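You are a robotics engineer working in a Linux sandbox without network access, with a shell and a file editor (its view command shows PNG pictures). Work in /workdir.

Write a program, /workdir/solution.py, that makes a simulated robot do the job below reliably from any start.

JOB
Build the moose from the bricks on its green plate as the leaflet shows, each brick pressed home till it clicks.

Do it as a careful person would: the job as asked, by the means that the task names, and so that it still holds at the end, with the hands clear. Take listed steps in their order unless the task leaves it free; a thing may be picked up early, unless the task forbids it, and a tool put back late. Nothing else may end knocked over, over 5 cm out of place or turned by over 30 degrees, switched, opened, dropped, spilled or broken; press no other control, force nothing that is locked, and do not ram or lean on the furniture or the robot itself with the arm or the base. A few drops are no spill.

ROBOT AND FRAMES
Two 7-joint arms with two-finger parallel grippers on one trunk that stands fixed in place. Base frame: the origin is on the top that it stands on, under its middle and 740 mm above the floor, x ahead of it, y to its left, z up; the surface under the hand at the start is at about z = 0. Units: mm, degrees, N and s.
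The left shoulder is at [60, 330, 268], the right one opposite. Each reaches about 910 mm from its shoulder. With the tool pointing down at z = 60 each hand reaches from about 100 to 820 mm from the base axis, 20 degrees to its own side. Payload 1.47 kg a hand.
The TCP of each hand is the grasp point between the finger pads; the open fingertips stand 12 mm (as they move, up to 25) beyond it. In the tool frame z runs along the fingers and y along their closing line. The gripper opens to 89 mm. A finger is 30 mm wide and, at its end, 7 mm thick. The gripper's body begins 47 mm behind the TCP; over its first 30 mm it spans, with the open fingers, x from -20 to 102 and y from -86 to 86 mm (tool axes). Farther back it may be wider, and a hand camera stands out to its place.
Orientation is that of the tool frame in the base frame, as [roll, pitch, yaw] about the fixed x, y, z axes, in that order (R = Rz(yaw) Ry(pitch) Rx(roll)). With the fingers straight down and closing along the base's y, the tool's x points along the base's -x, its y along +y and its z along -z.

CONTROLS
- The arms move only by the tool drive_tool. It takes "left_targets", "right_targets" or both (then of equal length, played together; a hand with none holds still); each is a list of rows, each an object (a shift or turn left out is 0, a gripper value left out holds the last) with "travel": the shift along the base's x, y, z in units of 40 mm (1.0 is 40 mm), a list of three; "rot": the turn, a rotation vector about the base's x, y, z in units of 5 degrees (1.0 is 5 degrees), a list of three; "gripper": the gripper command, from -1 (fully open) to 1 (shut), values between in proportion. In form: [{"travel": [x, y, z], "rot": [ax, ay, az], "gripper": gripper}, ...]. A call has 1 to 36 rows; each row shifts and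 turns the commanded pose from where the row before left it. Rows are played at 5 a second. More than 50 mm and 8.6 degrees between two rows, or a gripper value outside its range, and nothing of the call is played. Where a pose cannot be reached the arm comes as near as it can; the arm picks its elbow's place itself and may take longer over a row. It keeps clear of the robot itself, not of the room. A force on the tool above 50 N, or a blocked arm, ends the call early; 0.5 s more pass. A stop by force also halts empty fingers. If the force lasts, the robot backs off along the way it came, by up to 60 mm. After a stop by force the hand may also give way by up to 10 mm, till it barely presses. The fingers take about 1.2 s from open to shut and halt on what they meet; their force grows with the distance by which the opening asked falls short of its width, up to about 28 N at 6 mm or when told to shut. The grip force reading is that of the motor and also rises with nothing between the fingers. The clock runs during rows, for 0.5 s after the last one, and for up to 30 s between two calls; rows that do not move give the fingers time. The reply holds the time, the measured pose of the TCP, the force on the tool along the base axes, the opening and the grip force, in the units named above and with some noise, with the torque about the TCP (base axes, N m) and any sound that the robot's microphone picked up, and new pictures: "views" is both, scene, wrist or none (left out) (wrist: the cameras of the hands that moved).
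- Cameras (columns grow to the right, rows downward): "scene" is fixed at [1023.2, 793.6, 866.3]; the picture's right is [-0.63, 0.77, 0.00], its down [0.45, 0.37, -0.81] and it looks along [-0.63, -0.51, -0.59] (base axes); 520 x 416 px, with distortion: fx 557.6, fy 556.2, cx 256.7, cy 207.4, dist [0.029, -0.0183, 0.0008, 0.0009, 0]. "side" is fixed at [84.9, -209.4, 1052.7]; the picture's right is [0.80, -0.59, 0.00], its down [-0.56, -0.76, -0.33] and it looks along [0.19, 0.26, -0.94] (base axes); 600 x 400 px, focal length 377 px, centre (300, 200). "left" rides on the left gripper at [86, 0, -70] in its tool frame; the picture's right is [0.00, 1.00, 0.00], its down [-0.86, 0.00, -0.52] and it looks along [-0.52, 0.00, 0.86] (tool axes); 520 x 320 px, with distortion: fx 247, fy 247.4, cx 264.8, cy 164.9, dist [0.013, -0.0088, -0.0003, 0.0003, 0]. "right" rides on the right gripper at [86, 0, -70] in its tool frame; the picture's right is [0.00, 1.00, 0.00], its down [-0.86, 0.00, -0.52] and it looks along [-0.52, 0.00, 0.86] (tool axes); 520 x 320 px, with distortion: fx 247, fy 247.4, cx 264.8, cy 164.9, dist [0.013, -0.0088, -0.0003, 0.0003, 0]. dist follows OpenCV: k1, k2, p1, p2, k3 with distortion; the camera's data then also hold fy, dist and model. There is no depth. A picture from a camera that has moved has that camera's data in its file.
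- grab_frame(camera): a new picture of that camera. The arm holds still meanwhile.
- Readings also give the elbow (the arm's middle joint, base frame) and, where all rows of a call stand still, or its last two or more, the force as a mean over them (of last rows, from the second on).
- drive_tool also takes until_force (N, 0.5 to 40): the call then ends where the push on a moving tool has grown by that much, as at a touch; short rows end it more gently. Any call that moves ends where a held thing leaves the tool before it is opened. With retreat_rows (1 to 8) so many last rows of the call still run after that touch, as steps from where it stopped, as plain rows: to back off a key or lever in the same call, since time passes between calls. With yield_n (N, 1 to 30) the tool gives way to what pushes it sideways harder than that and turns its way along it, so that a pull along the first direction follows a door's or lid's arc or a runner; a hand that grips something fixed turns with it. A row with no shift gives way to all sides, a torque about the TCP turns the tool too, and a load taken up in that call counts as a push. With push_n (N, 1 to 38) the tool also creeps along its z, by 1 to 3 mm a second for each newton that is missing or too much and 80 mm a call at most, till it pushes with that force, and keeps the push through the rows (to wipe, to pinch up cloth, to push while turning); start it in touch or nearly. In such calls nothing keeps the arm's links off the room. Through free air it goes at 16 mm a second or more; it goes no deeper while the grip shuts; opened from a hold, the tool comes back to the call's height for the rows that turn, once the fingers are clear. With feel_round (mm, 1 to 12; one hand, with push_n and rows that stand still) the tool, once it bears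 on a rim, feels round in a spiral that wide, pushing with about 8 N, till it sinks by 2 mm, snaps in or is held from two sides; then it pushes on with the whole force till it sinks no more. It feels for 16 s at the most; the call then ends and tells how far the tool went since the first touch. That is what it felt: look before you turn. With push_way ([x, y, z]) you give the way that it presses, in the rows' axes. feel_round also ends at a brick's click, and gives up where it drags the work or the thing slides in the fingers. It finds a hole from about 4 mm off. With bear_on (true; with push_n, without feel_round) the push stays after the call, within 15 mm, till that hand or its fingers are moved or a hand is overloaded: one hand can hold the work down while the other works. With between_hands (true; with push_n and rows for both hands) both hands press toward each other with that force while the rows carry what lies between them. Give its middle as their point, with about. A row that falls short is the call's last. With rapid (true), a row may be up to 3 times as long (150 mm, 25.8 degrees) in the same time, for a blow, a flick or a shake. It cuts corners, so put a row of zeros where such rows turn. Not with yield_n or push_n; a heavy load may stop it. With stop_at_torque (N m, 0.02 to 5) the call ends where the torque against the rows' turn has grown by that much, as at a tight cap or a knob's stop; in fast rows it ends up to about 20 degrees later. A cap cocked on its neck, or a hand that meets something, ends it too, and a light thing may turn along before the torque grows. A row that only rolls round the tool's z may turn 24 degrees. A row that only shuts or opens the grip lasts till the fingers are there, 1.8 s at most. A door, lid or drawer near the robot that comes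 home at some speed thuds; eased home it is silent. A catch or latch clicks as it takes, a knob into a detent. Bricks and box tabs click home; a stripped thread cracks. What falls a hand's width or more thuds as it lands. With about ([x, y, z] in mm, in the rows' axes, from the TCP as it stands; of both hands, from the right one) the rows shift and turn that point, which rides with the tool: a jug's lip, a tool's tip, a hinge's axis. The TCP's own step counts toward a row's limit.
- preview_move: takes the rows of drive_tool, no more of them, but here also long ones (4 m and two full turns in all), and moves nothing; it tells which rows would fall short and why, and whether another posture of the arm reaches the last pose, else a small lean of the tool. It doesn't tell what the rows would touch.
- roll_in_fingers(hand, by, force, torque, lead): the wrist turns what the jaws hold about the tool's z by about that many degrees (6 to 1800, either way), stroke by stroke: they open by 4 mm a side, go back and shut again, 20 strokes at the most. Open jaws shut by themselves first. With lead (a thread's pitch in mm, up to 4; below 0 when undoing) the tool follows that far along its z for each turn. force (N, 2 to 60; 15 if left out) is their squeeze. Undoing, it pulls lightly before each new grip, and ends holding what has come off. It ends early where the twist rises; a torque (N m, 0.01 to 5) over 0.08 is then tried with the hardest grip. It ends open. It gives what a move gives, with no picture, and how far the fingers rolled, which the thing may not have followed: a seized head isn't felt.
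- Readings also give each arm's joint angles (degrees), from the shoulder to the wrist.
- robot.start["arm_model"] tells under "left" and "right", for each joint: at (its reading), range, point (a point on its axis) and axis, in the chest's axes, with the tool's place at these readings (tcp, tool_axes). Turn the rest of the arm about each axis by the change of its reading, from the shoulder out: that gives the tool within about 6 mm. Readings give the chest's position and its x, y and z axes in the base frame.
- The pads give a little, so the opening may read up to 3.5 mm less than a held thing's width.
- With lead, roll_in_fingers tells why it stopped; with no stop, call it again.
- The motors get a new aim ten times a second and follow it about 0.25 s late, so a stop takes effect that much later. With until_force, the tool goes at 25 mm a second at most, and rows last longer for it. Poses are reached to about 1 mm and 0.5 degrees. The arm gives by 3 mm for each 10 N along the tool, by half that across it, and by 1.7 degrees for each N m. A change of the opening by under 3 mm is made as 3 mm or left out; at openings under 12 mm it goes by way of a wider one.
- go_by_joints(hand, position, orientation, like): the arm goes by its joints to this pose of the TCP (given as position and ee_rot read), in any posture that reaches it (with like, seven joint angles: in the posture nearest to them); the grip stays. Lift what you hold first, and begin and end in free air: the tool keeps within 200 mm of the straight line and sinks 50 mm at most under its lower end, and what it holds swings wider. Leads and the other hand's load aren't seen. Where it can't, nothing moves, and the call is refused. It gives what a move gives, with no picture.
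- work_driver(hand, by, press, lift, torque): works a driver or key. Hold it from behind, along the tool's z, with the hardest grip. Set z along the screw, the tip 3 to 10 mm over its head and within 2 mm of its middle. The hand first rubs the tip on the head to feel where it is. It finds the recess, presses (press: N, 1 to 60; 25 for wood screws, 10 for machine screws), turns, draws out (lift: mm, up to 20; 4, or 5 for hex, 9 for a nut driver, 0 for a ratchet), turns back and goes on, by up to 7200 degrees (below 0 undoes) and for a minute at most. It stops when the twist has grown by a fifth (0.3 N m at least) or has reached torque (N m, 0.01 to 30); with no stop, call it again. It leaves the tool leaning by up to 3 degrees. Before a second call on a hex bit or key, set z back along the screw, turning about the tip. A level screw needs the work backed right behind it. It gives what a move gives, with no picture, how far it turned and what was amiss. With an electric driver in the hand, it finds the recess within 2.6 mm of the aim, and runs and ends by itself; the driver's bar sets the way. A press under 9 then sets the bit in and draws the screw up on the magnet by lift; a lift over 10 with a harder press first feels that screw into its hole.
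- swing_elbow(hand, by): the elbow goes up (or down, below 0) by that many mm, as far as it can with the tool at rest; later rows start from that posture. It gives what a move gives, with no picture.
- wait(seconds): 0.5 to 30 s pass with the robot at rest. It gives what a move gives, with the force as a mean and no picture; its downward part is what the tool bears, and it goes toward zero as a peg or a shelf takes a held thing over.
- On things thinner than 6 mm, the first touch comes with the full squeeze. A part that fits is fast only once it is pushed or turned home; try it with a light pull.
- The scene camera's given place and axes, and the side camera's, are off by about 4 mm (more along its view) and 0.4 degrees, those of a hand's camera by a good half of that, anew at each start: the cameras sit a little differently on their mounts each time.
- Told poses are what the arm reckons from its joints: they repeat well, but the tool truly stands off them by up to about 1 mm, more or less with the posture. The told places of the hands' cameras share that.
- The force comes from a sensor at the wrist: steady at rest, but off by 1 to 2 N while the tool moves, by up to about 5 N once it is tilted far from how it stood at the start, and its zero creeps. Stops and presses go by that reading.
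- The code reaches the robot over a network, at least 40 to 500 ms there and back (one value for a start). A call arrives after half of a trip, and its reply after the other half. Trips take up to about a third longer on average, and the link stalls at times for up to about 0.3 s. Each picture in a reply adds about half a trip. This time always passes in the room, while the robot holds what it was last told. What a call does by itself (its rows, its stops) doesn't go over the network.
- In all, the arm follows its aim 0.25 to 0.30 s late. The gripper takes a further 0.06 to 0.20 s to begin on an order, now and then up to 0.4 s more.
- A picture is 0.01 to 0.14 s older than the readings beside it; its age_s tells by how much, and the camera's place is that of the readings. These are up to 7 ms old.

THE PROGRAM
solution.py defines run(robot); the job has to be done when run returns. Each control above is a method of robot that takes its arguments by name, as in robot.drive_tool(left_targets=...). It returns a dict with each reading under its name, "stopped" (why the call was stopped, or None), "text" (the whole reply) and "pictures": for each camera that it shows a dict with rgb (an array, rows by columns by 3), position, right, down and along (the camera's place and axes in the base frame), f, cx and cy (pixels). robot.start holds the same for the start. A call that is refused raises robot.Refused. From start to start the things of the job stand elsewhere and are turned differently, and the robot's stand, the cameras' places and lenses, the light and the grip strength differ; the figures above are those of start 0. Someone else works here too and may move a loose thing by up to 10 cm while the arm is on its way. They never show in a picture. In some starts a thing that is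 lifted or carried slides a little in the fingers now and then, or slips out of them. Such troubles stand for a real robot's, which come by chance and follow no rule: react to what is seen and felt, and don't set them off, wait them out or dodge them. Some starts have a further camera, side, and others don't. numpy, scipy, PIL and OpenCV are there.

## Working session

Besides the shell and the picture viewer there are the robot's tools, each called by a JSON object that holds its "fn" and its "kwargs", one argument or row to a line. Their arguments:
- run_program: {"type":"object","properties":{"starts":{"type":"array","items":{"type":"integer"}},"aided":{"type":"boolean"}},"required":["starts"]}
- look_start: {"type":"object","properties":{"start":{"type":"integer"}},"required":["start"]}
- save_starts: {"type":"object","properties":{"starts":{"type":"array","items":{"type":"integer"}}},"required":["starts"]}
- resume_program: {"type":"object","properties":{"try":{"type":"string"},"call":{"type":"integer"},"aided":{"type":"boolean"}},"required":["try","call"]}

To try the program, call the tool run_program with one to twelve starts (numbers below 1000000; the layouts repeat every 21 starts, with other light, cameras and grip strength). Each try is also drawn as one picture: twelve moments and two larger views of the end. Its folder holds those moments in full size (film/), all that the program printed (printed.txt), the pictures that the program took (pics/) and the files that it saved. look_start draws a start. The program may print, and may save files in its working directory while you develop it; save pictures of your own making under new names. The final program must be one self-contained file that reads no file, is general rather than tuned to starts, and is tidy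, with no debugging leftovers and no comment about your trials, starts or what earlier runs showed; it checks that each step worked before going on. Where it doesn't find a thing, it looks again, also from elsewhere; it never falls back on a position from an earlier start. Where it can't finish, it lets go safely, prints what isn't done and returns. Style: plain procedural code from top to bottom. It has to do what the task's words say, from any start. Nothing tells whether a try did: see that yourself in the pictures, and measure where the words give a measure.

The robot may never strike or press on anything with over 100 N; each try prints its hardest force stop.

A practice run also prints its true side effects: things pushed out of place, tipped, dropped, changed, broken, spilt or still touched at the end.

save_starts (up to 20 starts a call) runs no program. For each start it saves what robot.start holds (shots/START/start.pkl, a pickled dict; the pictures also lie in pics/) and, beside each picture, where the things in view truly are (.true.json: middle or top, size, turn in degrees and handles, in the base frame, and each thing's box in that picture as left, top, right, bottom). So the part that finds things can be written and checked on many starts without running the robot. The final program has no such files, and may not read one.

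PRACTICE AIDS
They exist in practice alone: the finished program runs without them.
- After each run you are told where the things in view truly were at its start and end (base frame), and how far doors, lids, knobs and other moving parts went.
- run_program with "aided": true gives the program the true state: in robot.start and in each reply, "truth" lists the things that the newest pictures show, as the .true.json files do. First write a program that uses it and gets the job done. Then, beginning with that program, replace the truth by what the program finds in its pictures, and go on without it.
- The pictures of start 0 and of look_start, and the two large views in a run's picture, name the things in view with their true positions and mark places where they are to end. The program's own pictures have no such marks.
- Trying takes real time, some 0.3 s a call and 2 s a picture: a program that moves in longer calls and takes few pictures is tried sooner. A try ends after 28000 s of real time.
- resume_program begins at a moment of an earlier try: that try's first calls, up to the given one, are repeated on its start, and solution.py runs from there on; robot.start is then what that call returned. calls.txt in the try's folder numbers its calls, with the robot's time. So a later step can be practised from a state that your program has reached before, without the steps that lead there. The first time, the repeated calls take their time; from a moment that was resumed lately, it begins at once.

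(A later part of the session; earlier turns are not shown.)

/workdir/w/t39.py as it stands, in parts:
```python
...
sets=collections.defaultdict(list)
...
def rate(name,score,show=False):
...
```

```bash
cd /workdir/w && sed -n 470,930p main.py
```

```text
        apart = [difference(start, other) for hand, other in tried + SCENE['tried'] if hand == plan['hand']]
        if not any(np.linalg.norm(step[:3]) < 5 + 25 * (k < len(tried)) and np.linalg.norm(step[3:]) < 7 for k, step in enumerate(apart)):
            if feasible(plan, thing):
                SCENE['tried'].append((plan['hand'], start))
                return plan
            tried.append((plan['hand'], start))
            if len(tried) == most:
                break
    return None


def feasible(plan, thing):
    """Whether the arm can follow a plan from where it stands."""
    hand, start = plan['hand'], thing['pose'] @ plan['grip']
    above, over = backed(start, LOOK), raised(plan['end'], HOVER)
    load = {'shape': thing['shape'], 'grip': plan['held']}
    make_ready(hand)
    there = route(hand, AIM[hand], above, plan['opening'], None, obstacles())
    onward = route(hand, backed(start, LIFT), over, plan['span'], load, obstacles(thing))
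    good = bool(there and onward) and in_reach(hand, there + [start, backed(start, LIFT)] + onward + [plan['end']])
    if not good: note('   no', hand[0], np.round(posture(hand, start)).astype(int), round(plan['wide'] - plan['span']), NOW['preview'][NOW['preview'].find('(row'):][1:70].replace('the arm would ', '') if there and onward else (bool(there), bool(onward)))  #dev
    return good


# ---------------------------------------------------------------- handling

def refit(thing, views):
    """A loose thing's pose by close views, and how well they bear it out: as a mean, and as a sum."""
    shape = SHAPES[thing['shape']]
    leaning = grounded(shape, thing['pose'], SCENE['mat']) is None
    freedom = [4, 4, 2, 4, 4, 8] if leaning else [5, 5, 0.5, 0.2, 0.2, 10]
    frame = refine(views, shape['edges'], thing['pose'], freedom, (4, 3, 2, 1.5, 1, 1, 0.7))
    score, mean = evidence(views, shape['edges'], frame)
    return frame, mean, score


def recognise(thing, view):
    """Bring a thing's pose up to date by a close view; tells whether it can be trusted."""
    view = screened(view, model_boxes(SCENE['plate'], grow=2)[1:])
    frame, mean, score = refit(thing, [view])
    checked, thing['checked'] = thing['checked'], False
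    rivals = [] if checked else guesses([view], middle_of(SHAPES[thing['shape']], thing['pose']), SCENE['mat'])
    note('  seen', np.round(difference(frame, thing['pose']), 1), '%.2f %.0f' % (mean, score), against(thing['shape'], frame), checked, ['%s %.0f' % (r['shape'], r['score']) for r in sorted(rivals, key=lambda r: -r['score']) if overlap(r, thing)][:2])  #dev
    rivals = [rival for rival in rivals if overlap(rival, thing) and not coincide(rival, thing['shape'], frame)]
    if mean > 0.12 and not any(rival['score'] > 1.2 * score and rival['mean'] > mean for rival in rivals):
        thing['pose'] = thing['options'][thing['shape']]['pose'] = frame
        return True
    return checked and mean > -0.1


def coincide(guess, name, frame):
    hull = SHAPES[name]['hull']
    apart = np.linalg.norm(apply(guess['pose'], hull)[:, None] - apply(frame, hull), axis=-1)
    return guess['shape'] == name and apart.min(0).max() < 3.5


def holding(hand):
    return hand in SCENE['load'] and width_of(hand) > SCENE['load'][hand]['span'] - 5


def descend(hand, grip, short):
    """Bring the open fingers down round a piece; they may meet the ground so much short of the grip."""
    if not drive(hand, [backed(grip, 24)]):
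        return False
    if drive(hand, [grip], step=5, until_force=4):
        return True
    return np.linalg.norm(difference(AIM[hand], grip)[:3]) < short and drive(hand, [backed(AIM[hand], 1.5)])


def pick(plan, thing):
    """Take a loose thing as planned; tells whether the hand holds it."""
    hand, expected = plan['hand'], thing['pose']
    SCENE['hand'] = hand
    if not travel(hand, backed(expected @ plan['grip'], LOOK), plan['opening']):
        return False
    view = look(hand)
    if not recognise(thing, view):
        forget(thing)
        look_around(expected[:3, 3], 150, [view])
        return False
    change = difference(thing['pose'], expected)
    if np.linalg.norm(change[:3]) > 6 or np.linalg.norm(change[3:]) > 8:
        return False
    forget(thing)
    start = thing['pose'] @ plan['grip']
    if descend(hand, start, 0.3 * SHAPES[thing['shape']]['height']):
        set_width(hand, max(plan['span'] - 8, 0))
        if abs(width_of(hand) - plan['span'] + 1) > 1.5 or NOW['reading'][hand + '_gripper_force'] < 20 or len(SCENE['built']) == 0: note('  shut', width_of(hand), NOW['reading'][hand + '_gripper_force'], force_of(hand))  #dev
        if plan['span'] - 3.5 < width_of(hand) < plan['wide'] + 1.5:
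            SCENE['load'][hand] = dict(thing, grip=squared(inverse(tool_of(hand)) @ thing['pose'], plan['held']), span=plan['span'])
            return drive(hand, [backed(start, LIFT)], step=25)
        set_width(hand, plan['opening'])
    drive(hand, [backed(AIM[hand], 45)])
    look_around(expected[:3, 3], 150)
    return False


def forget(thing):
    SCENE['loose'] = [other for other in SCENE['loose'] if other is not thing]


def squared(seen, planned):
    """The pads centre a piece and square it; along them it stays where it was."""
    change = difference(seen, planned)
    return nudged(planned, change * [1, 0, 1, 0, 1, 0])


def fit_load(view, load):
    """The held piece's pose in the tool's frame, looked for farther off if it has slid or tipped between the pads."""
    edges, tool, fits = SHAPES[load['shape']]['edges'], view['tool'], []
    pads = pose(Z * (finger_reach(load['span']) - 6))
    for slide, sink, tip in [(0, 0, 0), (4, 0, 0), (-4, 0, 0), (0, 4, 0), (8, 0, 0), (-8, 0, 0), (0, 0, 12), (0, 0, -12)]:
        start = tool @ pads @ pose((slide, 0, sink), turn(Y * tip)) @ inverse(pads) @ load['grip']
        frame = refine([view], edges, start, [3, 1, 0.7, 0.3, 2, 0.3], (2, 1.5, 1, 1, 0.7), axes=tool[:3, :3])
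        fits.append((evidence([view], edges, frame)[1] - 0.12 * bool(fits), inverse(tool) @ frame))
    mean, grip = max(fits, key=lambda fit: fit[0])
    note('  load', np.round(difference(grip, load['grip']), 1), np.round([f[0] for f in fits], 2) if mean < 0.3 or mean > fits[0][0] else '%.2f' % mean)  #dev
    return grip


def sidestep(piece):
    """The way, in the plate's frame, that leads a piece away from a neighbour in its own layer."""
    for other in SCENE['built']:
        apart = seat(piece)[:3, 3] - seat(other)[:3, 3]
        if abs(apart[1]) + abs(apart[2]) < 1 and abs(apart[0]) < SHAPES[piece[1]]['half'][0] + SHAPES[other[1]]['half'][0] + 1:
            return unit(apart)
    return np.zeros(3)


def studs_under(piece):
    """The studs that take a piece, in the plate's frame."""
    studs = []
    for name, frame in [('plate', pose())] + [(other[1], seat(other)) for other in SCENE['built']]:
        studs += list(apply(frame, SHAPES[name]['studs']))
    studs = np.array(studs)
    return studs[(np.abs(studs[:, 2] - seat(piece)[2, 3]) < 1) & (footprint(SHAPES[piece[1]], seat(piece), studs) < 0)]


def bears(piece):
    """Whether another piece of the model stands on this one."""
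    studs = apply(seat(piece), SHAPES[piece[1]]['studs'])
    return any(np.linalg.norm(studs - stud, axis=1).min() < 1 for other in SCENE['built'] for stud in studs_under(other))


def twin_of(piece):
    return ANTLERS[ANTLERS.index(piece) ^ 1]


def push_home(hand, seated, pivot, limits, joints, enough, rocks):
    """Press toward a pose in short steps, free of side force, and rock a little at the end, till so many pieces have clicked
    or the tool is low enough. Tells its height over the pose, or None if it met nothing.
    The force goes from the first limit to the second only as the studs enter."""
    normal, start, zero = SCENE['plate'][:3, 2], tool_of(hand)[:3, 3], force_of(hand)
    outward = turn(Z * posture(hand, seated)[1]) @ X
    rocks, height = list(rocks), (start - seated[:3, 3]) @ normal
    depth, slant = height - (3.3 if limits[0] < 5 else -1.5), min(limits[0] / 15, 1.2)
    force, rock, hardest = np.zeros(3), np.zeros(3), 0
    log = []  #dev
    for _ in range(24):
        aside = 0.25 * force - 0.6 * (tool_of(hand)[:3, 3] - start) - slant * outward
        step = aside - normal * (aside @ normal + depth)
        went = command(hand, [pose(pivot + step, turn(rock)) @ pose(-pivot) @ AIM[hand]], step=3.5)
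        height, force, rock = (tool_of(hand) - seated)[:3, 3] @ normal, force_of(hand) - zero, np.zeros(3)
        limit, hardest = np.interp(-height, [-ENTERED - 0.25, -ENTERED + 0.25], limits), max(hardest, force @ normal)
        if not log: at = (inverse(seated) @ tool_of(hand))[:2, 3]  #dev
        log.append(('%.1f/%.0f' if limits[0] > 9 else '%.1f/%.1f') % (height, force @ normal) + 'r' * int(0 < len(rocks) < len(ROCKS)) + NOW['sounds'][6:].upper())  #dev
        if not went or NOW['joints'] >= joints or 'pop' in NOW['sounds'] or height < enough or np.linalg.norm(force[:2]) > 4 + limit / 7:
            break
        if force @ normal > 0.87 * limit:
            if not rocks or height > 2:
                break
            rock = 0.7 * rocks.pop(0)
        depth = np.clip(0.4 * (limit - force @ normal), 0, 3.4)
        slant = 0.25 * depth
    note('  push', ' '.join(log), 'at', np.round(at, 1), 'drift', np.round(tool_of(hand)[:2, 3] - start[:2], 1), np.round(force[:2], 1))  #dev
    command(hand, [pose(tool_of(hand)[:3, 3] + 0.15 * force * [1, 1, 0], seated[:3, :3])], step=6)
    return height if hardest > 1.2 else None


def push_for(piece):
    """The force limits for a held piece, the height where its push ends, the height where it is on its studs, and the aims to try.
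    A hard push on one antler would pry the thin plate off, so antlers are felt onto their studs and later pressed home in pairs."""
    firm = min(14 + 3.2 * len(studs_under(piece)), 38)
    if piece not in ANTLERS:
        return ((firm, firm), 2.4, 2.8, RETRIES) if piece[1] == 'flat' else ((firm, firm), -4, 2.2, RETRIES)
    aims = [FEELER] + [(along - 0.4, across) for along, across in RETRIES + WIDER]
    return ((1.8, 4.8), 2.2, ENTERED, aims) if piece[1] == 'slope' else ((1.8, 6), 0.9, 3.1, aims)


def line_up(hand, piece, tops=None):
    """Measure the held piece and the model by a look; tops is the tool's height when the piece bears on the tops of its studs."""
    view, load = look(hand), SCENE['load'][hand]
    if not holding(hand):
        return False
    grip = fit_load(view, load)
    if np.linalg.norm(difference(grip, load['grip'])[3:]) > 6:
        load['grip'] = grip
        return False
    if not model_stands([view], shape_boxes(piece[1], view['tool'] @ grip, grow=0.5), seat(piece)[:3, 3]):
        drive(hand, [raised(AIM[hand], 40)], step=20)
        inspect_model([hand])
        return False
    frame = view['tool'] @ pose(grip[:3, 3], load['grip'][:3, :3])
    if tops is not None:
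        frame[2, 3] = (SCENE['plate'] @ seat(piece))[2, 3] + STUD_HIGH + view['tool'][2, 3] - tops
        frame = refine([view], SHAPES[piece[1]]['edges'], frame, [2, 2, 0.05, 0.1, 0.1, 0.3], (1.5, 1, 1, 0.7))
        note('  bearing', np.round(difference(frame, SCENE['plate'] @ seat(piece)), 1), np.round(difference(inverse(view['tool']) @ frame, load['grip']), 1))  #dev
    load['grip'] = pose((inverse(view['tool']) @ frame)[:3, 3], load['grip'][:3, :3])
    return True


def press_on(plan, piece):
    """Carry the held piece to its seat and push it onto its studs; tells whether it is on them."""
    hand = plan['hand']
    load, tops = SCENE['load'][hand], -np.inf
    load['grip'] = load['grip'] @ plan['spin']
    limits, enough, on_studs, aims = push_for(piece)

    def tool_at(height, aside=0.0):
        return SCENE['plate'] @ pose(Z * height + aside * sidestep(piece)) @ seat(piece) @ inverse(load['grip'])

    if not (travel(hand, tool_at(HOVER)) and line_up(hand, piece) and ease_down(hand, tool_at(HOVER, 2), tool_at(8.5, 2))):
        return False
    checkpoint('press', plan=plan, piece=piece)  #dev
    for aim in aims:
        above = tool_at(7.5 if aim is FEELER else 7) @ pose((*aim, 0))
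        if not drive(hand, [above], step=10):
            return False
        home_in(hand, above)
        joints = NOW['joints'] = min(NOW['joints'], len(SCENE['built']))
        pivot, clicks = apply(SCENE['plate'], studs_under(piece).mean(0)), NOW['clicks']
        if piece in ANTLERS:
            height = push_home(hand, tool_at(0), pivot, (2, 2) if aim is FEELER else limits, joints + 1, enough, [])
        else:
            height = push_home(hand, tool_at(0), pivot, limits, len(SCENE['built']) + 1, enough, ROCKS)
        if height is None or not holding(hand):
            return False
        if NOW['clicks'] > clicks and height < ENTERED or height < on_studs and aim is not FEELER:
            SCENE['built'].append(piece)
            if NOW['clicks'] == clicks:
                SCENE['proud'][piece] = max(height, 0)
            set_width(hand, load['span'] + 7)
            del SCENE['load'][hand]
            drive(hand, [raised(AIM[hand], 35)], step=20)
            return True
        tops = max(tops, tool_at(height)[2, 3])
        if NOW['joints'] < joints or not line_up(hand, piece, tops):
            return False
    return False


def ease_down(hand, start, end):
    """Lower the hand toward the model so slowly that a touch does no harm; tells whether the way was free."""
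    return drive(hand, [start], step=20) and drive(hand, [end], step=3, until_force=3)


def hover_over(grips, width):
    """Bring a hand over one of these poses on the model and check the model's place by a look; tells the hand and the pose."""
    options = [(hand, grip, SCENE['plate'] @ grip) for hand in SIDE for grip in grips]
    options = [(effort(hand, tool) + abs(posture(hand, tool)[3] - posture(hand, AIM[hand])[3]) / 60 + 3 * (hand != SCENE['hand']), hand, grip)
               for hand, grip, tool in options if within_reach(hand, tool) and hand not in SCENE['load']]
    for _, hand, grip in sorted(options, key=lambda option: option[0]):
        make_ready(hand)
        if travel(hand, SCENE['plate'] @ raised(grip, HOVER), width):
            SCENE['hand'] = hand
            set_width(hand, width)
            if model_stands([look(hand)], near=grip[:3, 3]):
                return hand, grip
            inspect_model()
    return None, None


def thumb_press(piece, joints):
    """Press on a piece of the model with the fingertips, on an antler together with its twin, till so many pieces have clicked."""
    grips, width = thumb_grips(piece)
    hand, grip = hover_over(grips, width)
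    if hand is None:
        return
    pressed = [piece, twin_of(piece)] if piece in ANTLERS else [piece]
    seated, limit = SCENE['plate'] @ grip, min(20 + 3.2 * len(studs_under(piece)) * len(pressed), 40)
    height, clicks = None, NOW['clicks']
    if ease_down(hand, backed(seated, HOVER), backed(seated, 8)):
        rocks = [] if piece in ANTLERS else ROCKS
        height = push_home(hand, seated, apply(seated, Z * finger_reach(width)), (limit, limit), joints, -3.5, rocks)
    drive(hand, [raised(AIM[hand], 35)], step=20)
    for one in pressed:
        unclicked = SCENE['proud'].pop(one, None) is not None
        if NOW['clicks'] == clicks and not bears(one) and (unclicked or NOW['joints'] < clicks_due()) and (height is None or height > 3):
            strike_off(one, height)


def strike_off(piece, height):
    """Count a piece as loose again: it stands on the tops of its studs, or, with no height, it is gone from its seat."""
    note('  STRUCK', LEAFLET.index(piece), height)  #dev
    SCENE['built'].remove(piece)
    if height is not None:
        guess = {'shape': piece[1], 'pose': SCENE['plate'] @ raised(seat(piece), STUD_HIGH), 'score': 1, 'mean': 0.25}
        SCENE['loose'].append(dict(guess, options={piece[1]: guess}, tint=np.log(COLOURS[piece[0]]), checked=True))


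def clicks_due():
    """How many pieces should have clicked by now; a lone antler may wait for its twin."""
    return len(SCENE['built']) - sum(piece in ANTLERS and twin_of(piece) not in SCENE['built'] for piece in SCENE['proud'])


def secure():
    """Press on the model, the newest piece first, till each piece has clicked."""
    newest = SCENE['built'][::-1]
    for piece in newest[:1] + newest + newest[:2]:
        if NOW['joints'] < clicks_due() and piece in SCENE['built'] and (piece not in ANTLERS or twin_of(piece) in SCENE['built']):
            thumb_press(piece, clicks_due())


def plate_site():
    """A pose for the plate wholly on the mat, near by and clear of the loose things, or None."""
    plate, shape, rated = SCENE['plate'], SHAPES['plate'], []
    points = np.concatenate([apply(thing['pose'], SHAPES[thing['shape']]['hull']) for thing in SCENE['loose']] + [np.zeros((1, 3))])
    for place, more in product(grid_points((250, -240), (390, 250), 15, MAT).reshape(-1, 3), (0, 12, -12, 24, -24)):
        site = pose(place, turn(Z * (yaw_of(plate) + more)))
        free = footprint(shape, site, points).min()
        if free > 10 and off_mat(SCENE['mat'], apply(site, corners(shape))).max() < 0:
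            rated.append((np.linalg.norm(place - plate[:3, 3]) + abs(more) - 3 * min(free, 25), site))
    return min(rated, key=lambda item: item[0])[1] if rated else None


def shift_plate():
    """A plate that lies across the mat's edge tips under a push, so it is carried onto the mat by the newest brick on it."""
    piece, site = SCENE['built'][-1], plate_site()
    if site is None:
        return
    span = 2 * SHAPES[piece[1]]['half'][1]
    grips = [seat(piece) @ grip for grip in building_grips(piece)]
    hand, grip = hover_over([grip for grip in grips if room(SCENE['plate'] @ grip, span + 4, span + 10, obstacles()) > 1], span + 10)
    note('  shift', hand, np.round(difference(site, SCENE['plate'])))  #dev
    if hand is None:
        return
    start, end = SCENE['plate'] @ grip, site @ grip
    way = [raised(start, LIFT + MAT), raised(end, LIFT), raised(end, 8)]
    if in_reach(hand, [start] + way) and descend(hand, start, 0):
        set_width(hand, span - 8)
        if abs(width_of(hand) - span + 1) < 2.5 and drive(hand, way, step=12):
            drive(hand, [raised(end, -3)], step=2, until_force=2)
        SCENE['plate'] = levelled(tool_of(hand) @ inverse(grip))
        set_width(hand, span + 10)
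    drive(hand, [raised(AIM[hand], LIFT)], step=20)
    inspect_model()


def put_down(hand, end):
    """Set the held piece down on a free spot."""
    load = SCENE['load'][hand]
    shape = SHAPES[load['shape']]
    if not travel(hand, raised(end, HOVER)) or not drive(hand, [raised(end, 8)], step=20):
        return
    drive(hand, [raised(end, -3)], step=2, until_force=2)
    frame = tool_of(hand) @ load['grip']
    set_width(hand, width_of(hand) + 11)
    del SCENE['load'][hand]
    drive(hand, [backed(AIM[hand], LIFT)], step=20)
    load['pose'] = resting(shape, (end @ load['grip'])[:3, :3], middle_of(shape, frame), MAT)
    load['options'] = {load['shape']: dict(load['options'][load['shape']], pose=load['pose'], score=load['score'])}
    SCENE['loose'].append(load)


def free_hand(hand):
    """After a step that failed: set down what the hand still holds, or look for what it has lost."""
    load = SCENE['load'][hand]
    drive(hand, [raised(AIM[hand], 30)], step=15)
    if holding(hand):
        load['pose'] = AIM[hand] @ load['grip']
        lean = leans_for(load['shape'], load['grip'])[0]
        end, _ = setting_down(hand, load['shape'], load['grip'], load['span'], lean, free_spots(load), obstacles())
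        if end is not None:
            put_down(hand, end)
    if hand in SCENE['load'] and not holding(hand):
        note('  LOST', np.round(AIM[hand][:3, 3]))  #dev
        del SCENE['load'][hand]
        look_around(AIM[hand][:3, 3], 180)
        if load['shape'] in in_doubt():
            inspect_model()


def in_the_way(piece, thing, parts):
    """A loose thing that keeps a piece, with so many parts of the hand, from its seat, or None."""
    end = SCENE['plate'] @ seat(piece) @ building_grips(piece)[0]
    boxes = hand_boxes(end, 2 * SHAPES[piece[1]]['half'][1] + 7)[:parts] + shape_boxes(piece[1], SCENE['plate'] @ seat(piece))
    return next((other for other in SCENE['loose'] if other is not thing and gaps(boxes, shape_boxes(other['shape'], other['pose'])).min() < 2), None)


def move_aside(thing):
    """Take a thing to a free spot, turning it upright if need be; tells whether there was a way to."""
    plan = (first_feasible(moving_plans(thing, 1), thing, 30) or first_feasible(moving_plans(thing, 0), thing, 50)
            or first_feasible(moving_plans(thing, 0, (14, -14)), thing, 50))
    if plan: note('  move', thing['shape'], plan['hand'], np.round(posture(plan['hand'], thing['pose'] @ plan['grip'])).astype(int), round(plan['wide'] - plan['span']), np.round(plan['end'][:3, 3]), NOW['reading']['clock'])  #dev
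    if plan and pick(plan, thing):
        put_down(plan['hand'], plan['end'])
    return plan is not None


def next_step():
    """One try at the next piece of the leaflet; tells whether it is on the model."""
    for hand in list(SCENE['load']):
        free_hand(hand)
        secure()
    overhang = off_mat(SCENE['mat'], apply(SCENE['plate'], corners(SHAPES['plate']))).max()
    if overhang > 15 and 0 < len(SCENE['built']) <= min(NOW['joints'], 7):
        shift_plate()
    if sort_out()[0] is None:
        inspect_model()
    piece, thing = to_build()[0], sort_out()[0]
    if thing is None:
        look_everywhere()
        return False
    if grounded(SHAPES[thing['shape']], thing['pose'], SCENE['mat']) is None and move_aside(thing):
        return False
    plan = first_feasible(building_plans(thing, piece), thing, 5) if in_the_way(piece, thing, 0) is None else None
    note(LEAFLET.index(piece), *piece[:2], np.round(thing['pose'][:3, 3]), plan and '%s %.1f' % (plan['hand'], plan['cost']), 't', NOW['reading']['clock'], int(_tm.time() - _T0))  #dev
    if plan is None:
        thing = in_the_way(piece, thing, 6) or thing
        near = [other for other in SCENE['loose'] if other is not thing and np.linalg.norm(difference(other['pose'], thing['pose'])[:2]) < 90]
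        if not any(move_aside(other) for other in [thing] + near):
            SCENE['tried'].clear()
            forget(thing)
            look_around(thing['pose'][:3, 3], 80)
        return False
    if not (pick(plan, thing) and press_on(plan, piece)):
        return False
    SCENE['tried'].clear()
    secure()
    return piece in SCENE['built']


def run(robot):
    NOW.update(robot=robot, reading=robot.start, joints=0, clicks=0)
    AIM.update({hand: tool_of(hand) for hand in SIDE})
    SCENE.update(loose=[], built=[], proud={}, tried=[], load={}, hand='left')
    if not resume() and not take_stock():  #dev: if not take_stock():
        print('Not done: the green plate was not found, so nothing is built.')
        return
    failures = 0
    for _ in range(8 * len(LEAFLET)):
        checkpoint('step')  #dev
        if not to_build() or failures == 15:
            break
        failures = 0 if next_step() else failures + 1
    for hand in list(SCENE['load']):
        free_hand(hand)
    if not to_build():
        thumb_press(LEAFLET[-1], np.inf)
        secure()
    for hand in SIDE:
        park(hand)
    for piece in to_build():
        print('Not done: the %s %s piece is not on the model.' % piece[:2])
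    if NOW['joints'] < len(SCENE['built']):
        print('Not done: %d of the pieces on the model did not click.' % (len(SCENE['built']) - NOW['joints']))
    final_check()  #dev
```

```bash
cd /workdir/w && ls ds | head -5; ls ds | wc -l; for f in t34.py t37.py t38.py t39.py t40.py; do echo "== $f"; cat $f; done; cat sv.py
```

```text
020_start51.pkl
020_start54.pkl
020_start55.pkl
020_start56.pkl
020_start57.pkl
49
== t34.py
# dataset of guesses
from sv import *
import solution as S, time, glob, os
S.note=lambda *a: None
rng=np.random.default_rng(1)
for run in sys.argv[1:]:
    if os.path.exists(f'ds/{run}.pkl'): continue
    t0=time.time()
    N=len(glob.glob(f'/workdir/runs/{run}/v/*.pkl'))
    cp=pickle.load(open(sorted(glob.glob(f'/workdir/runs/{run}/cp/*step*'))[0],'rb'))
    D=[pickle.load(open(f'/workdir/runs/{run}/v/{n:03d}.pkl','rb')) for n in range(N)]
    ns=[n for n in range(N) if D[n]['clock']<=cp['clock']]
    views=[dict(loadv(run,n)[0],n=n) for n in ns]; MOUNT.update(cp['MOUNT']); SCENE.update(cp['SCENE'])
    mat=SCENE['mat']; true=[{'shape':t['shape'],'pose':t['pose']} for t in SCENE['loose']]; plate={'shape':'plate','pose':SCENE['plate']}
    cells=grid_points(*AREA,CELL,0); busy=clutter(views)*work_region(mat)*np.all([footprint(SHAPES[t['shape']],t['pose'],cells)>25 for t in true+[plate]],0)
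    places=[middle_of(SHAPES[t['shape']],t['pose'])*[1,1,0] for t in true]
    for k in range(12):
        p=peak(busy); places.append(p); busy[np.linalg.norm(cells-p,axis=-1)<40]=0
    sets=[]
    for k,p in enumerate(places):
        fallen=['slope']+([true[k]['shape']] if k<len(true) else ['2x2',rng.choice(NAMES)])
        sets.append(dict(kind='survey',ns=[v['n'] for v in best_views(views,p+Z*18)],own=true[k] if k<len(true) else None,known=true+[plate],G=guesses(views,p,mat,fallen)))
    for n in range(ns[-1]+1,N):
        d=D[n]; sc=d['SCENE']
        if d['hand'] in sc['load'] or d['width']>80 or not sc['loose']: continue
        tip=apply(d['tool'],Z*(LOOK+20)); t=min(sc['loose'],key=lambda t:np.linalg.norm(middle_of(SHAPES[t['shape']],t['pose'])-tip))
        p=middle_of(SHAPES[t['shape']],t['pose'])
        if np.linalg.norm(p-tip)>25: continue
        v,_=loadv(run,n); v=screened(v,model_boxes(SCENE['plate'],grow=2)[1:])
        own={'shape':t['shape'],'pose':refit(t,[v])[0]}
        held=n+1<N and d['hand'] in D[n+1]['SCENE']['load']
        sets.append(dict(kind='close',ns=[n],own=own,held=held,known=[{'shape':t['shape'],'pose':t['pose']} for t in sc['loose']]+[{'shape':'plate','pose':sc['plate']}],G=guesses([v],p,mat,['slope',t['shape']])))
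    pickle.dump(dict(sets=sets,MOUNT=cp['MOUNT'],mat=mat),open(f'ds/{run}.pkl','wb')); print(run,len(sets),sum(len(s['G']) for s in sets),int(time.time()-t0),flush=True)
== t37.py
# per-point features of the guesses
from sv import *
import solution as S, glob, os
def ext_edges(name):
    e=SHAPES[name]['edges']; e=e[(e[:,15]>0)]
    out=[]
    i=0
    while i<len(e):
        j=i
        while j+1<len(e) and np.allclose(e[j+1,3:],e[i,3:]) and np.linalg.norm(np.cross(e[j+1,:3]-e[i,:3],e[i,3:6]))<1e-6: j+=1
        if j-i>=3 and not np.allclose(e[i,6:9],e[i,9:12]):
            for k,s in ((i,-1),(j,1)):
                for t in (6,8.5,11,13.5): r=e[k].copy(); r[:3]+=s*t*r[3:6]; r[13]*=(j-i+1)/8; out.append(r)
        i=j+1
    return np.array(out)
EXT={n:ext_edges(n) for n in NAMES}
def pts(view,edges,frame):
    eye=camera(view)[:3,3]; shows,rim=facing(edges,apply(inverse(frame),eye)); edges,rim=edges[shows],rim[shows]
    P=apply(frame,edges[:,:3]); px,depth,seen=project(view,P); sc=view['f']/depth
    al=(project(view,P+.5*edges[:,3:6]@frame[:3,:3].T)[0]-px)*2/sc[:,None]; w=edges[:,13]*np.linalg.norm(al,axis=1).clip(0,1.2); n=unit(al)@[[0,1],[-1,0]]
    if not seen.any(): return np.zeros((0,9),np.float32)
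    T=sample(view['tensor'],px); en=T[:,0]+T[:,2]; r=(2*edge_strength(T,n)-en)/(en+1)
    under=np.isclose(edges[:,8],-1)&(np.isclose(edges[:,11],-1)|(np.abs(edges[:,9:12]).sum(1)==0))
    kind=np.where(under,np.where(edges[:,14]>.1,5,4),np.where(edges[:,15]>0,np.where(rim,0,np.where(edges[:,14]>.1,6,1)),np.where(edges[:,13]==.7,2,np.where(edges[:,13]==.3,3,7))))
    return np.c_[r,w,edges[:,14]+.3*rim*edges[:,15],n,kind,sc,en,rim][seen].astype(np.float32)
if __name__=='__main__':
  for run in sys.argv[1:]:
    D=pickle.load(open(f'ds/{run}.pkl','rb')); V={}; out=[]
    for k,s in enumerate(D['sets']):
        for n in s['ns']:
            if n not in V:
                V[n]=loadv(run,n)[0]
                if s['kind']=='close': V[n]=screened(V[n],model_boxes(SCENE['plate'],grow=2)[1:])
        MOUNT.update(D['MOUNT']); vs=[V[n] for n in s['ns']]
        if s['kind']=='close' and (run=='021_start63' and s['ns'][0]>45 or run=='021_start65' and s['ns'][0]>88):
            if run=='021_start63': continue
            s['own']=None; s['known']=[t for t in s['known'] if t['shape']!='slope']
        elif s['kind']=='close' and not s['held'] and not (run=='021_start63' or run=='021_start68'): continue
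        for g in s['G']+([s['own']] if s['own'] else []):
            lab='true' if any(t['shape']!='plate' and coincide(g,t['shape'],t['pose']) for t in s['known']) else 'plate' if overlap(g,s['known'][-1]) else 'wrong' if any(overlap(g,t) for t in s['known']) else 'phantom'
            if lab=='plate': continue
            out.append(dict(run=run,set=k,kind=s['kind'],ns=s['ns'],lab=lab,own=g is s['own'],onown=bool(s['own']) and overlap(g,s['own']),shape=g['shape'],pose=g['pose'],P=[pts(v,SHAPES[g['shape']]['edges'],g['pose']) for v in vs],E=[pts(v,EXT[g['shape']],g['pose']) for v in vs]))
    pickle.dump(out,open(f'ds/f_{run}.pkl','wb')); print(run,len(out),flush=True)
== t38.py
import pickle,glob,numpy as np
R=[]
for f in sorted(glob.glob('ds/f_*')):
    for g in pickle.load(open(f,'rb')):
        P=np.concatenate(g['P']).astype(float); nv=len(g['P'])
        if len(P)<10: continue
        E=np.concatenate(g['E']).astype(float)
        wr=np.array([(P[:,0]*P[:,1])[P[:,5]==k].sum() for k in range(8)])/nv; w=np.array([P[:,1][P[:,5]==k].sum() for k in range(8)])/nv
        dm=0; an=0
        for p in g['P']:
            if len(p)<5: continue
            n=p[:,3:5].astype(float); A=(n.T*p[:,1]*(p[:,0]-p[:,2]))@n; B=(n.T*p[:,1])@n+1e-3*np.eye(2)
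            dm+=np.linalg.eigvals(np.linalg.solve(B,A)).real.min()*p[:,1].sum()
            z=(n@[1,1j])**2; r=p[:,0]-p[:,2]; an+=abs(((r-r@p[:,1]/p[:,1].sum())*z)@p[:,1])
        R.append(dict({k:v for k,v in g.items() if k not in 'PE'},wr=wr,w=w,W=w.sum(),s0=(P[:,0]-P[:,2])@P[:,1]/nv,dm=dm/nv,an=an/nv,ex=E[:,0].clip(0)@E[:,1]/nv,ex2=(E[:,0].clip(0)**2)@E[:,1]/nv,exs=E[:,0]@E[:,1]/nv,ew=E[:,1].sum()/nv,scale=P[:,6].mean(),
            neg=(P[:,0].clip(None,0))@P[:,1]/nv,strong=(P[:,0]*(P[:,7]+1)/(P[:,7]+8))@P[:,1]/nv))
pickle.dump(R,open('ds/R.pkl','wb'))
== t39.py
import pickle,numpy as np,collections
np.set_printoptions(suppress=True,linewidth=200,precision=2)
R=pickle.load(open('ds/R.pkl','rb'))
sets=collections.defaultdict(list)
for g in R: sets[g['run'],g['set']].append(g)
def rate(name,score,show=False):
    for kind in ('survey','close'):
        T=[];Ph=[];ratio=[]
        for k,s in sets.items():
            if s[0]['kind']!=kind: continue
            t=[g for g in s if g['lab']=='true' and g['onown']]
            if t:
                b=max(t,key=score); T.append(score(b)/b['W']); w=[g for g in s if g['lab']=='wrong' and g['onown']]
                if w:
                    o=max(w,key=score); ratio.append((score(o)+5)/(max(score(b),0)+5))
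                    if show and ratio[-1]>1: print('  ',k,kind,b['ns'],b['shape'],np.round(b['pose'][:3,3]),'%.0f %.2f'%(score(b),T[-1]),o['shape'],'%.0f %.2f'%(score(o),score(o)/o['W']),round(np.degrees(np.arccos(o['pose'][2,2].clip(-1,1)))))
            p=[g for g in s if g['lab']=='phantom']
            if p: o=max(p,key=score); Ph.append(score(o)/o['W'])
        T,Ph,ratio=map(np.array,(T,Ph,ratio))
        print(name,kind,'true',np.percentile(T,[0,1,3,10,50]),'phantom',len(Ph),np.percentile(Ph,[50,90,97,99,100]),'err %.4f'%(T[:,None]<Ph).mean(),'wrong>1: %d >.85: %d of %d'%((ratio>1).sum(),(ratio>.85).sum(),len(ratio)))
if __name__=='__main__':
    for lab in ('true','wrong','phantom'):
        for kind in ('survey','close'):
            G=[g for g in R if g['lab']==lab and g['kind']==kind]
            print(lab,kind,len(G),sum(g['wr'] for g in G)/(sum(g['w'] for g in G)+1e-9),'ext %.2f %.2f'%(sum(g['ex'] for g in G)/sum(g['ew'] for g in G),sum(g['exs'] for g in G)/sum(g['ew'] for g in G)))
    rate('now',lambda g:g['s0'])
    rate('rim',lambda g:g['s0']-.4*g['w'][4])
    rate('dir',lambda g:g['dm']-.4*g['w'][4])
    rate('an',lambda g:g['s0']-g['an']-.4*g['w'][4])
    for a in (.5,1): rate('ext%.1f'%a,lambda g:g['s0']-a*(g['ex']-.12*g['ew'])-.4*g['w'][4])
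    for a in (.5,1): rate('ex2 %.1f'%a,lambda g:g['s0']-a*(g['ex2']-.06*g['ew'])-.4*g['w'][4])
    for a in (.5,1): rate('exs %.1f'%a,lambda g:g['s0']-a*(g['exs'])-.4*g['w'][4])
== t40.py
from t39 import *
for s in sets.values():
    own=[g for g in s if g['own']]
    for g in s:
        if own and g['shape']=='round'==own[0]['shape'] and np.linalg.norm(g['pose'][:3,3]-own[0]['pose'][:3,3])<3.5 and g['pose'][:3,2]@own[0]['pose'][:3,2]>.95: g['lab']='true'
f=lambda g:g['dm']-.4*g['w'][4]
rate('dir',f,True)
rate('mix',lambda g:.7*g['dm']+.3*g['s0']-.4*g['w'][4])
rate('dir+ext',lambda g:g['dm']-.4*g['w'][4]-.4*(g['ex2']-.06*g['ew']))
rate('dir rim.55',lambda g:g['dm']-.55*g['w'][4]-.2*g['w'][5])
B=lambda g:(g['run'][9:],g['kind'],g['ns'][0],g['shape'],np.round(g['pose'][:3,3]).tolist(),round(np.degrees(np.arccos(g['pose'][2,2].clip(-1,1)))),'%.2f %.2f'%(f(g)/g['W'],g['s0']/g['W']))
for kind in ('survey','close'):
    for g in sorted([g for g in R if g['own'] and g['kind']==kind],key=lambda g:f(g)/g['W'])[:8 if kind=='survey' else 22]: print('T',*B(g))
for g in sorted([g for g in R if g['lab']=='phantom'],key=lambda g:-f(g)/g['W'])[:8]: print('P',*B(g))
# show stored views with overlays: sv.py run_dir n1 n2 ...
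import sys,pickle; sys.path.insert(0,'/workdir')
from solution import *
def loadv(run,n):
    d=pickle.load(open(f'/workdir/runs/{run}/v/{n:03d}.pkl','rb')); MOUNT.update(d['MOUNT']); SCENE.update({'proud':{}},**d['SCENE'])
    return screened(make_view(d['pic'],d['hand'],d['tool']),d['blockers']+hand_boxes(d['tool'],d['width'])[:6]),d
def draw(view,items=(),z=2,gamma=.6,crop=None):
    im=cv2.resize(((view['rgb'][...,::-1]/255)**gamma*255).astype(np.uint8),None,fx=z,fy=z,interpolation=cv2.INTER_CUBIC)
    for edges,frame,boxes,col in items:
        for u in (outline(view,edges,frame,boxes)[1]+.5)*z-.5: cv2.circle(im,(int(round(u[0]*16)),int(round(u[1]*16))),12,col,-1,cv2.LINE_AA,4)
    return im if crop is None else im[crop[1]*z:crop[3]*z,crop[0]*z:crop[2]*z]
def grid(ims,n):
    ims=ims+[ims[0]*0]*(-len(ims)%n)
    cv2.imwrite('/workdir/w/a.png',np.vstack([np.hstack(ims[i:i+n]) for i in range(0,len(ims),n)]))
if __name__=='__main__':
    ims=[]
    for n in sys.argv[2:]:
        v,d=loadv(sys.argv[1],int(n.rstrip('o')))
        items=[]
        if n.endswith('o'):
            items=[(model_edges(),SCENE['plate'],model_boxes(SCENE['plate'],studs=0,grow=-.5),(255,0,255))]
            items+=[(SHAPES[t['shape']]['edges'],t['pose'],(),(0,255,255)) for t in SCENE['loose']]
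            items+=[(SHAPES[l['shape']]['edges'],v['tool']@l['grip'],(),(255,255,0)) for h,l in SCENE['load'].items() if h==v['hand']]
        ims.append(draw(v,items,z=2,crop=(90,20,430,320)))
    grid(ims,2)
```

```bash
cd /workdir/w && cat > t41.py <<'E'
from t39 import *
for s in sets.values():
    own=[g for g in s if g['own']]
    for g in s:
        if own and g['shape']=='round'==own[0]['shape'] and np.linalg.norm(g['pose'][:3,3]-own[0]['pose'][:3,3])<3.5 and g['pose'][:3,2]@own[0]['pose'][:3,2]>.95: g['lab']='true'
def cls(g): return g['shape']+(' up' if g['pose'][2,2]>.8 else ' fallen') if g['shape'] in('round','slope') else g['shape'] if g['shape'] in ('long slope','flat') else 'brick'
for kind in ('survey','close'):
  for c in sorted({cls(g) for g in R}):
    for a in (0,.35,.7) if 'round' in c else (0,.7):
        f=lambda g:(a*g['dm']+(1-a)*g['s0']-.42*g['w'][4]*(g['shape']!='round'))/g['W']
        T=[f(g) for g in R if g['own'] and g['kind']==kind and cls(g)==c]; P=[f(g) for g in R if g['lab']=='phantom' and g['kind']==kind and cls(g)==c]
        print(kind,c.ljust(13),a,'T',len(T),np.percentile(T,[0,3,10,50]) if T else '', 'P',len(P),np.percentile(P,[50,90,100]) if P else '')
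for ar in (0,.35,.7):
  for a in (.5,.7):
    rate('%.2f %.2f'%(a,ar),lambda g:(lambda a:a*g['dm']+(1-a)*g['s0'])(ar if g['shape']=='round' else a)-.42*g['w'][4]*(g['shape']!='round'))
E
python3 t41.py
```

```text
survey brick         0 T 288 [0.19 0.3  0.35 0.46] P 40 [-0.01  0.06  0.1 ]
survey brick         0.7 T 288 [0.1  0.24 0.29 0.4 ] P 40 [-0.22 -0.11 -0.06]
survey flat          0 T 24 [0.24 0.29 0.35 0.47] P 20 [-0.02  0.1   0.11]
survey flat          0.7 T 24 [0.1  0.17 0.24 0.37] P 20 [-0.31 -0.23 -0.18]
survey long slope    0 T 24 [0.27 0.28 0.34 0.43] P 31 [-0.01  0.17  0.28]
survey long slope    0.7 T 24 [0.21 0.24 0.27 0.34] P 31 [-0.16 -0.11 -0.03]
survey round fallen  0 T 3 [0.11 0.11 0.11 0.14] P 7 [0.07 0.08 0.08]
survey round fallen  0.35 T 3 [0.06 0.06 0.07 0.09] P 7 [0.02 0.03 0.03]
survey round fallen  0.7 T 3 [0.02 0.02 0.02 0.05] P 7 [-0.03 -0.01 -0.  ]
survey round up      0 T 45 [0.2  0.24 0.25 0.36] P 0 
survey round up      0.35 T 45 [0.17 0.19 0.21 0.31] P 0 
survey round up      0.7 T 45 [0.14 0.14 0.17 0.27] P 0 
survey slope fallen  0 T 0  P 117 [0.   0.08 0.25]
survey slope fallen  0.7 T 0  P 117 [-0.22 -0.13 -0.05]
survey slope up      0 T 72 [0.15 0.21 0.28 0.43] P 2 [0.06 0.06 0.06]
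survey slope up      0.7 T 72 [0.09 0.16 0.23 0.38] P 2 [-0.1  -0.09 -0.09]
close brick         0 T 285 [0.14 0.24 0.28 0.41] P 93 [0.07 0.13 0.3 ]
close brick         0.7 T 285 [0.12 0.21 0.26 0.37] P 93 [-0.09  0.08  0.15]
close flat          0 T 25 [0.23 0.35 0.41 0.49] P 41 [0.08 0.26 0.38]
close flat          0.7 T 25 [0.17 0.31 0.39 0.47] P 41 [-0.17 -0.02  0.18]
close long slope    0 T 35 [-0.19 -0.08 -0.04  0.17] P 47 [0.08 0.14 0.18]
close long slope    0.7 T 35 [-0.23 -0.1  -0.07  0.12] P 47 [-0.03  0.07  0.11]
close round fallen  0 T 0  P 26 [0.12 0.19 0.31]
close round fallen  0.35 T 0  P 26 [0.04 0.13 0.29]
close round fallen  0.7 T 0  P 26 [-0.02  0.08  0.26]
close round up      0 T 57 [0.13 0.18 0.26 0.5 ] P 0 
close round up      0.35 T 57 [0.09 0.16 0.25 0.48] P 0 
close round up      0.7 T 57 [0.05 0.15 0.23 0.47] P 0 
close slope fallen  0 T 0  P 212 [0.06 0.27 0.38]
close slope fallen  0.7 T 0  P 212 [-0.15 -0.01  0.13]
close slope up      0 T 72 [0.22 0.3  0.33 0.45] P 2 [0.14 0.17 0.17]
close slope up      0.7 T 72 [0.17 0.27 0.3  0.42] P 2 [0.08 0.11 0.11]
0.50 0.00 survey true [0.11 0.16 0.22 0.28 0.41] phantom 118 [-0.14 -0.04  0.07  0.08  0.08] err 0.0000 wrong>1: 2 >.85: 9 of 456
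0.50 0.00 close true [-0.09 -0.02  0.1   0.25  0.4 ] phantom 151 [-0.08  0.1   0.16  0.18  0.2 ] err 0.0095 wrong>1: 19 >.85: 79 of 467
0.70 0.00 survey true [0.09 0.14 0.2  0.27 0.39] phantom 118 [-0.2  -0.09  0.07  0.08  0.08] err 0.0000 wrong>1: 2 >.85: 8 of 456
0.70 0.00 close true [-0.1  -0.02  0.09  0.24  0.39] phantom 151 [-0.14  0.09  0.14  0.17  0.2 ] err 0.0074 wrong>1: 16 >.85: 83 of 467
0.50 0.35 survey true [0.06 0.15 0.21 0.28 0.41] phantom 118 [-0.14 -0.04  0.01  0.03  0.03] err 0.0000 wrong>1: 2 >.85: 9 of 456
0.50 0.35 close true [-0.09 -0.02  0.1   0.25  0.4 ] phantom 151 [-0.08  0.09  0.14  0.17  0.19] err 0.0091 wrong>1: 19 >.85: 78 of 467
0.70 0.35 survey true [0.06 0.13 0.2  0.26 0.39] phantom 118 [-0.2  -0.09 -0.01  0.03  0.03] err 0.0000 wrong>1: 2 >.85: 8 of 456
0.70 0.35 close true [-0.1  -0.02  0.09  0.24  0.39] phantom 151 [-0.14  0.08  0.12  0.15  0.18] err 0.0070 wrong>1: 17 >.85: 82 of 467
0.50 0.70 survey true [0.02 0.14 0.2  0.26 0.4 ] phantom 118 [-0.14 -0.04 -0.01  0.01  0.01] err 0.0000 wrong>1: 2 >.85: 7 of 456
0.50 0.70 close true [-0.09 -0.02  0.09  0.24  0.4 ] phantom 151 [-0.08  0.09  0.14  0.17  0.19] err 0.0091 wrong>1: 19 >.85: 75 of 467
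0.70 0.70 survey true [0.02 0.13 0.19 0.25 0.39] phantom 118 [-0.2  -0.1  -0.03 -0.02 -0.  ] err 0.0000 wrong>1: 2 >.85: 6 of 456
0.70 0.70 close true [-0.1  -0.02  0.09  0.24  0.39] phantom 151 [-0.14  0.07  0.12  0.15  0.18] err 0.0069 wrong>1: 17 >.85: 79 of 467
```

```bash
cd /workdir/runs && grep -h -c stray 02[01]_*/log.txt | tr '\n' ' '; echo; grep stray 019*/log.txt 02[01]_*/log.txt | grep -v start65 | cut -c1-170 | head -20; for s in 64 66 78 81; do echo == $s; tail -14 021_start$s/log.txt | grep -E "push|heard" | cut -c1-220; done
```

```text
0 0 0 0 0 0 0 0 0 0 0 0 0 0 0 0 0 0 0 0 0 0 0 0 
== 64
  push 3.9/0.7 3.9/2.5 at [0.1 0. ] drift [0.5 0.2] [-0.6 -0.4]
  push 3.4/0.4 2.6/3.5 2.3/4.3 1.5/4.1 1.4/4.1 0.2/3.7 at [-0.2 -0. ] drift [0.1 0. ] [0.4 1.1]
   ['heard: click, pop']
  push 0.1/2 -0.4/9 -1.1/13 -1.6/18 -1.7/24 CLICK, POP at [-0.5 -0.1] drift [ 0.1 -0.9] [-1.6 -3.2]
  push -0.0/2 -0.3/8 -0.8/14 -1.3/19 -1.8/24 at [-0.2 -0.8] drift [-0.3 -0.5] [-2.7 -2.9]
== 66
  push 4.2/2.3 at [-0.3 -0.6] drift [ 0.8 -0.4] [-0.1 0.2]
  push 3.8/0.7 3.3/1.8 2.7/3.4 2.6/3.6 1.9/3.8 0.8/3.7 at [-0.7 0.2] drift [ 0.1 -0.3] [ 0.8 -1.3]
   ['heard: pop']
  push 0.7/3 0.0/8 CLICK -0.8/14 -1.3/18 -1.6/23 POP at [-0. -0.] drift [-0.6 0.8] [-3.5 0.5]
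   ['heard: click, click']
  push -0.0/3 -0.3/8 -0.7/13 -1.2/18 -1.7/23 -1.9/25 at [-0.8 0.6] drift [-0.7 1. ] [-4. 3.8]
== 78
  push 3.8/-0.1 3.1/-0.1 2.3/3.8 1.6/3.9 0.4/3.6 at [-0.7 -0.2] drift [0. 0.2] [-0.2 0.6]
  push 1.0/4 0.2/9 CLICK -0.8/15 CLICK at [ 0.2 -0.2] drift [-0.1 -0.5] [-2.2 -2.3]
   ['heard: pop']
  push 0.1/3 -0.4/8 -1.1/14 -1.7/18 -2.7/23 -2.6/24 POP at [-0.3 0.2] drift [-0.7 -0.1] [-1.8 -0.4]
  push 0.7/3 0.1/9 -0.7/15 -1.5/18 -2.3/23 at [0.1 0.3] drift [-0.9 -0.5] [-2.8 -2.5]
  push 0.4/4 -0.1/10 -0.7/13 -1.5/18 -2.1/22 -2.5/24 at [-0.3 0.5] drift [-0.7 -0.7] [-1.7 -1.8]
== 81
  push 4.4/2.0 at [3. 0.1] drift [-0.1 -0.1] [-0.3 -0.1]
  push 4.2/-0.3 3.3/0.5 2.7/3.4 2.0/3.3 0.6/3.5 at [-0.8 0.3] drift [-0.2 -0.2] [-0.1 -0.7]
   ['heard: click, click']
  push 0.3/3 -0.3/8 CLICK, CLICK at [-0.4 -1. ] drift [-0.1 -0.1] [ 0.1 -1.1]
   ['heard: pop']
  push -0.1/3 -0.6/9 -1.1/13 -1.8/18 -2.8/22 -3.0/25 POP at [-0.8 -0.5] drift [-0.3 -0.5] [-1.6 -3.3]
  push 0.3/3 -0.4/8 CLICK at [-0.3 -0.1] drift [-0.5 -0.8] [ 0.2 -1.4]
```

```bash
cd /workdir/w && cat t33.py; ls t3[56].py; head -30 t35.py t36.py
```

```text
from sv import *
import solution as S, time, glob
S.note=lambda *a: print('    ',*a)
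def T(d): return [(t['name'],np.round(t['centre']).tolist(),round(t['tilt'])) for t in d['truth'] if t['tilt']>40 or 25<t['centre'][2]<40 and t['foot_top_z'][0]>17 and t['foot_top_z'][0]<22]
for a in sys.argv[1:]:
    run,n,mode=a.split(':'); n=int(n)
    L=[loadv(run,k) for k in (n,n+1,n+2)]; vs=[l[0] for l in L]; d=L[-1][1]; S.NOW['truth']=d['truth']
    SCENE['built']=[min(LEAFLET,key=lambda p:(p[:2]!=q[:2])*100+np.abs(np.subtract(p[2:5],q[2:5])).sum()) for q in SCENE['built']]
    print(a,'built',len(SCENE['built']),'plate',np.round(SCENE['plate'][:3,3]),'doubt',in_doubt(),T(d),[brief(t) for t in SCENE['loose'] if t['mean']<0.2])
    t=time.time()
    place=np.mean([v['tool'][:3,3] for v in vs],0)
    cells = grid_points(*AREA, CELL, 0)
    if 'l' in mode:
        update_loose(vs, work_region(SCENE['mat']) & (np.linalg.norm((cells - place)[..., :2], axis=-1) < 200), 12); print('    %.1fs'%(time.time()-t),'doubt',in_doubt())
    if 's' in mode:
        t=time.time(); find_model(vs)
        for name in in_doubt(): g=find_stray(vs,name)
        print('    %.1fs'%(time.time()-t))
t35.py
t36.py
==> t35.py <==
from sv import *
import solution as S, glob
ims=[]; tot={}
for run in ['021_start70','021_start88','020_start51','020_start54','020_start56','020_start74','021_start71','020_start83']:
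    cp=pickle.load(open(sorted(glob.glob(f'/workdir/runs/{run}/cp/*step*'))[0],'rb'))
    views=[loadv(run,n)[0] for n in range(28)]; MOUNT.update(cp['MOUNT']); SCENE.update(cp['SCENE'])
    for t in SCENE['loose']:
        if not SHAPES[t['shape']]['sloped'] or t['mean']<.25: continue
        vs=best_views(views,t['pose'][:3,3],6); r=[]
        for lip in (2.5,3.5,4.5,5.5,6.5,7.5,8.5):
            S.LIP=lip; sh=make_shape(SHAPES[t['shape']]['long'],2,HIGH,True)
            f=refine(vs,sh['edges'],t['pose'],[5,5,.5,.2,.2,10]); r.append(evidence(vs,sh['edges'],f)[1])
        tot.setdefault(t['shape'],[]).append(r); S.LIP=3.5
        if t['shape']=='long slope':
            v=max(vs,key=lambda v:abs(unit(apply(inverse(t['pose']),camera(v)[:3,3]))[1]))
            c=project(v,middle_of(SHAPES['long slope'],t['pose']))[0]
            im=cv2.getRectSubPix(np.ascontiguousarray(v['rgb'][...,::-1]),(60,60),tuple(map(float,c))); ims.append(cv2.resize(((im/255)**.5*255).astype(np.uint8),None,fx=6,fy=6,interpolation=cv2.INTER_CUBIC))
for k,r in tot.items(): print(k,len(r),np.round(np.mean(r,0),3))
grid(ims,4)

==> t36.py <==
from sv import *
import solution as S, glob
tot={}; lips=(3.5,4.5,5,5.5,6,6.5,7,7.5)
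SH={}
for lip in lips:
    S.LIP=lip; SH[lip]={n:make_shape(SHAPES[n]['long'],2,HIGH,True) for n in ('slope','long slope')}
for run in sorted(glob.glob('/workdir/runs/021*'))[1:]:
    run=run.split('/')[-1]; N=len(glob.glob(f'/workdir/runs/{run}/v/*.pkl')); prev=None
    for n in range(50,N):
        d=pickle.load(open(f'/workdir/runs/{run}/v/{n:03d}.pkl','rb')); l=d['SCENE']['load'].get(d['hand'])
        was,prev=prev,l
        if not l or was or not SHAPES[l['shape']]['sloped']: continue
        v,_=loadv(run,n); r=[]
        for lip in lips:
            e=SH[lip][l['shape']]['edges']; f=refine([v],e,v['tool']@l['grip'],[3,1,.7,.3,2,.3],(2,1.5,1,1,.7),axes=v['tool'][:3,:3])
            r.append([evidence([v],e,f)[1],*difference(inverse(v['tool'])@f,l['grip'])[[0,2,4]]])
        tot.setdefault((l['shape'],l['grip'][0,0]>0),[]).append(r)
for k,r in tot.items(): print(k,len(r)); print(np.round(np.median(r,0).T,2))
```

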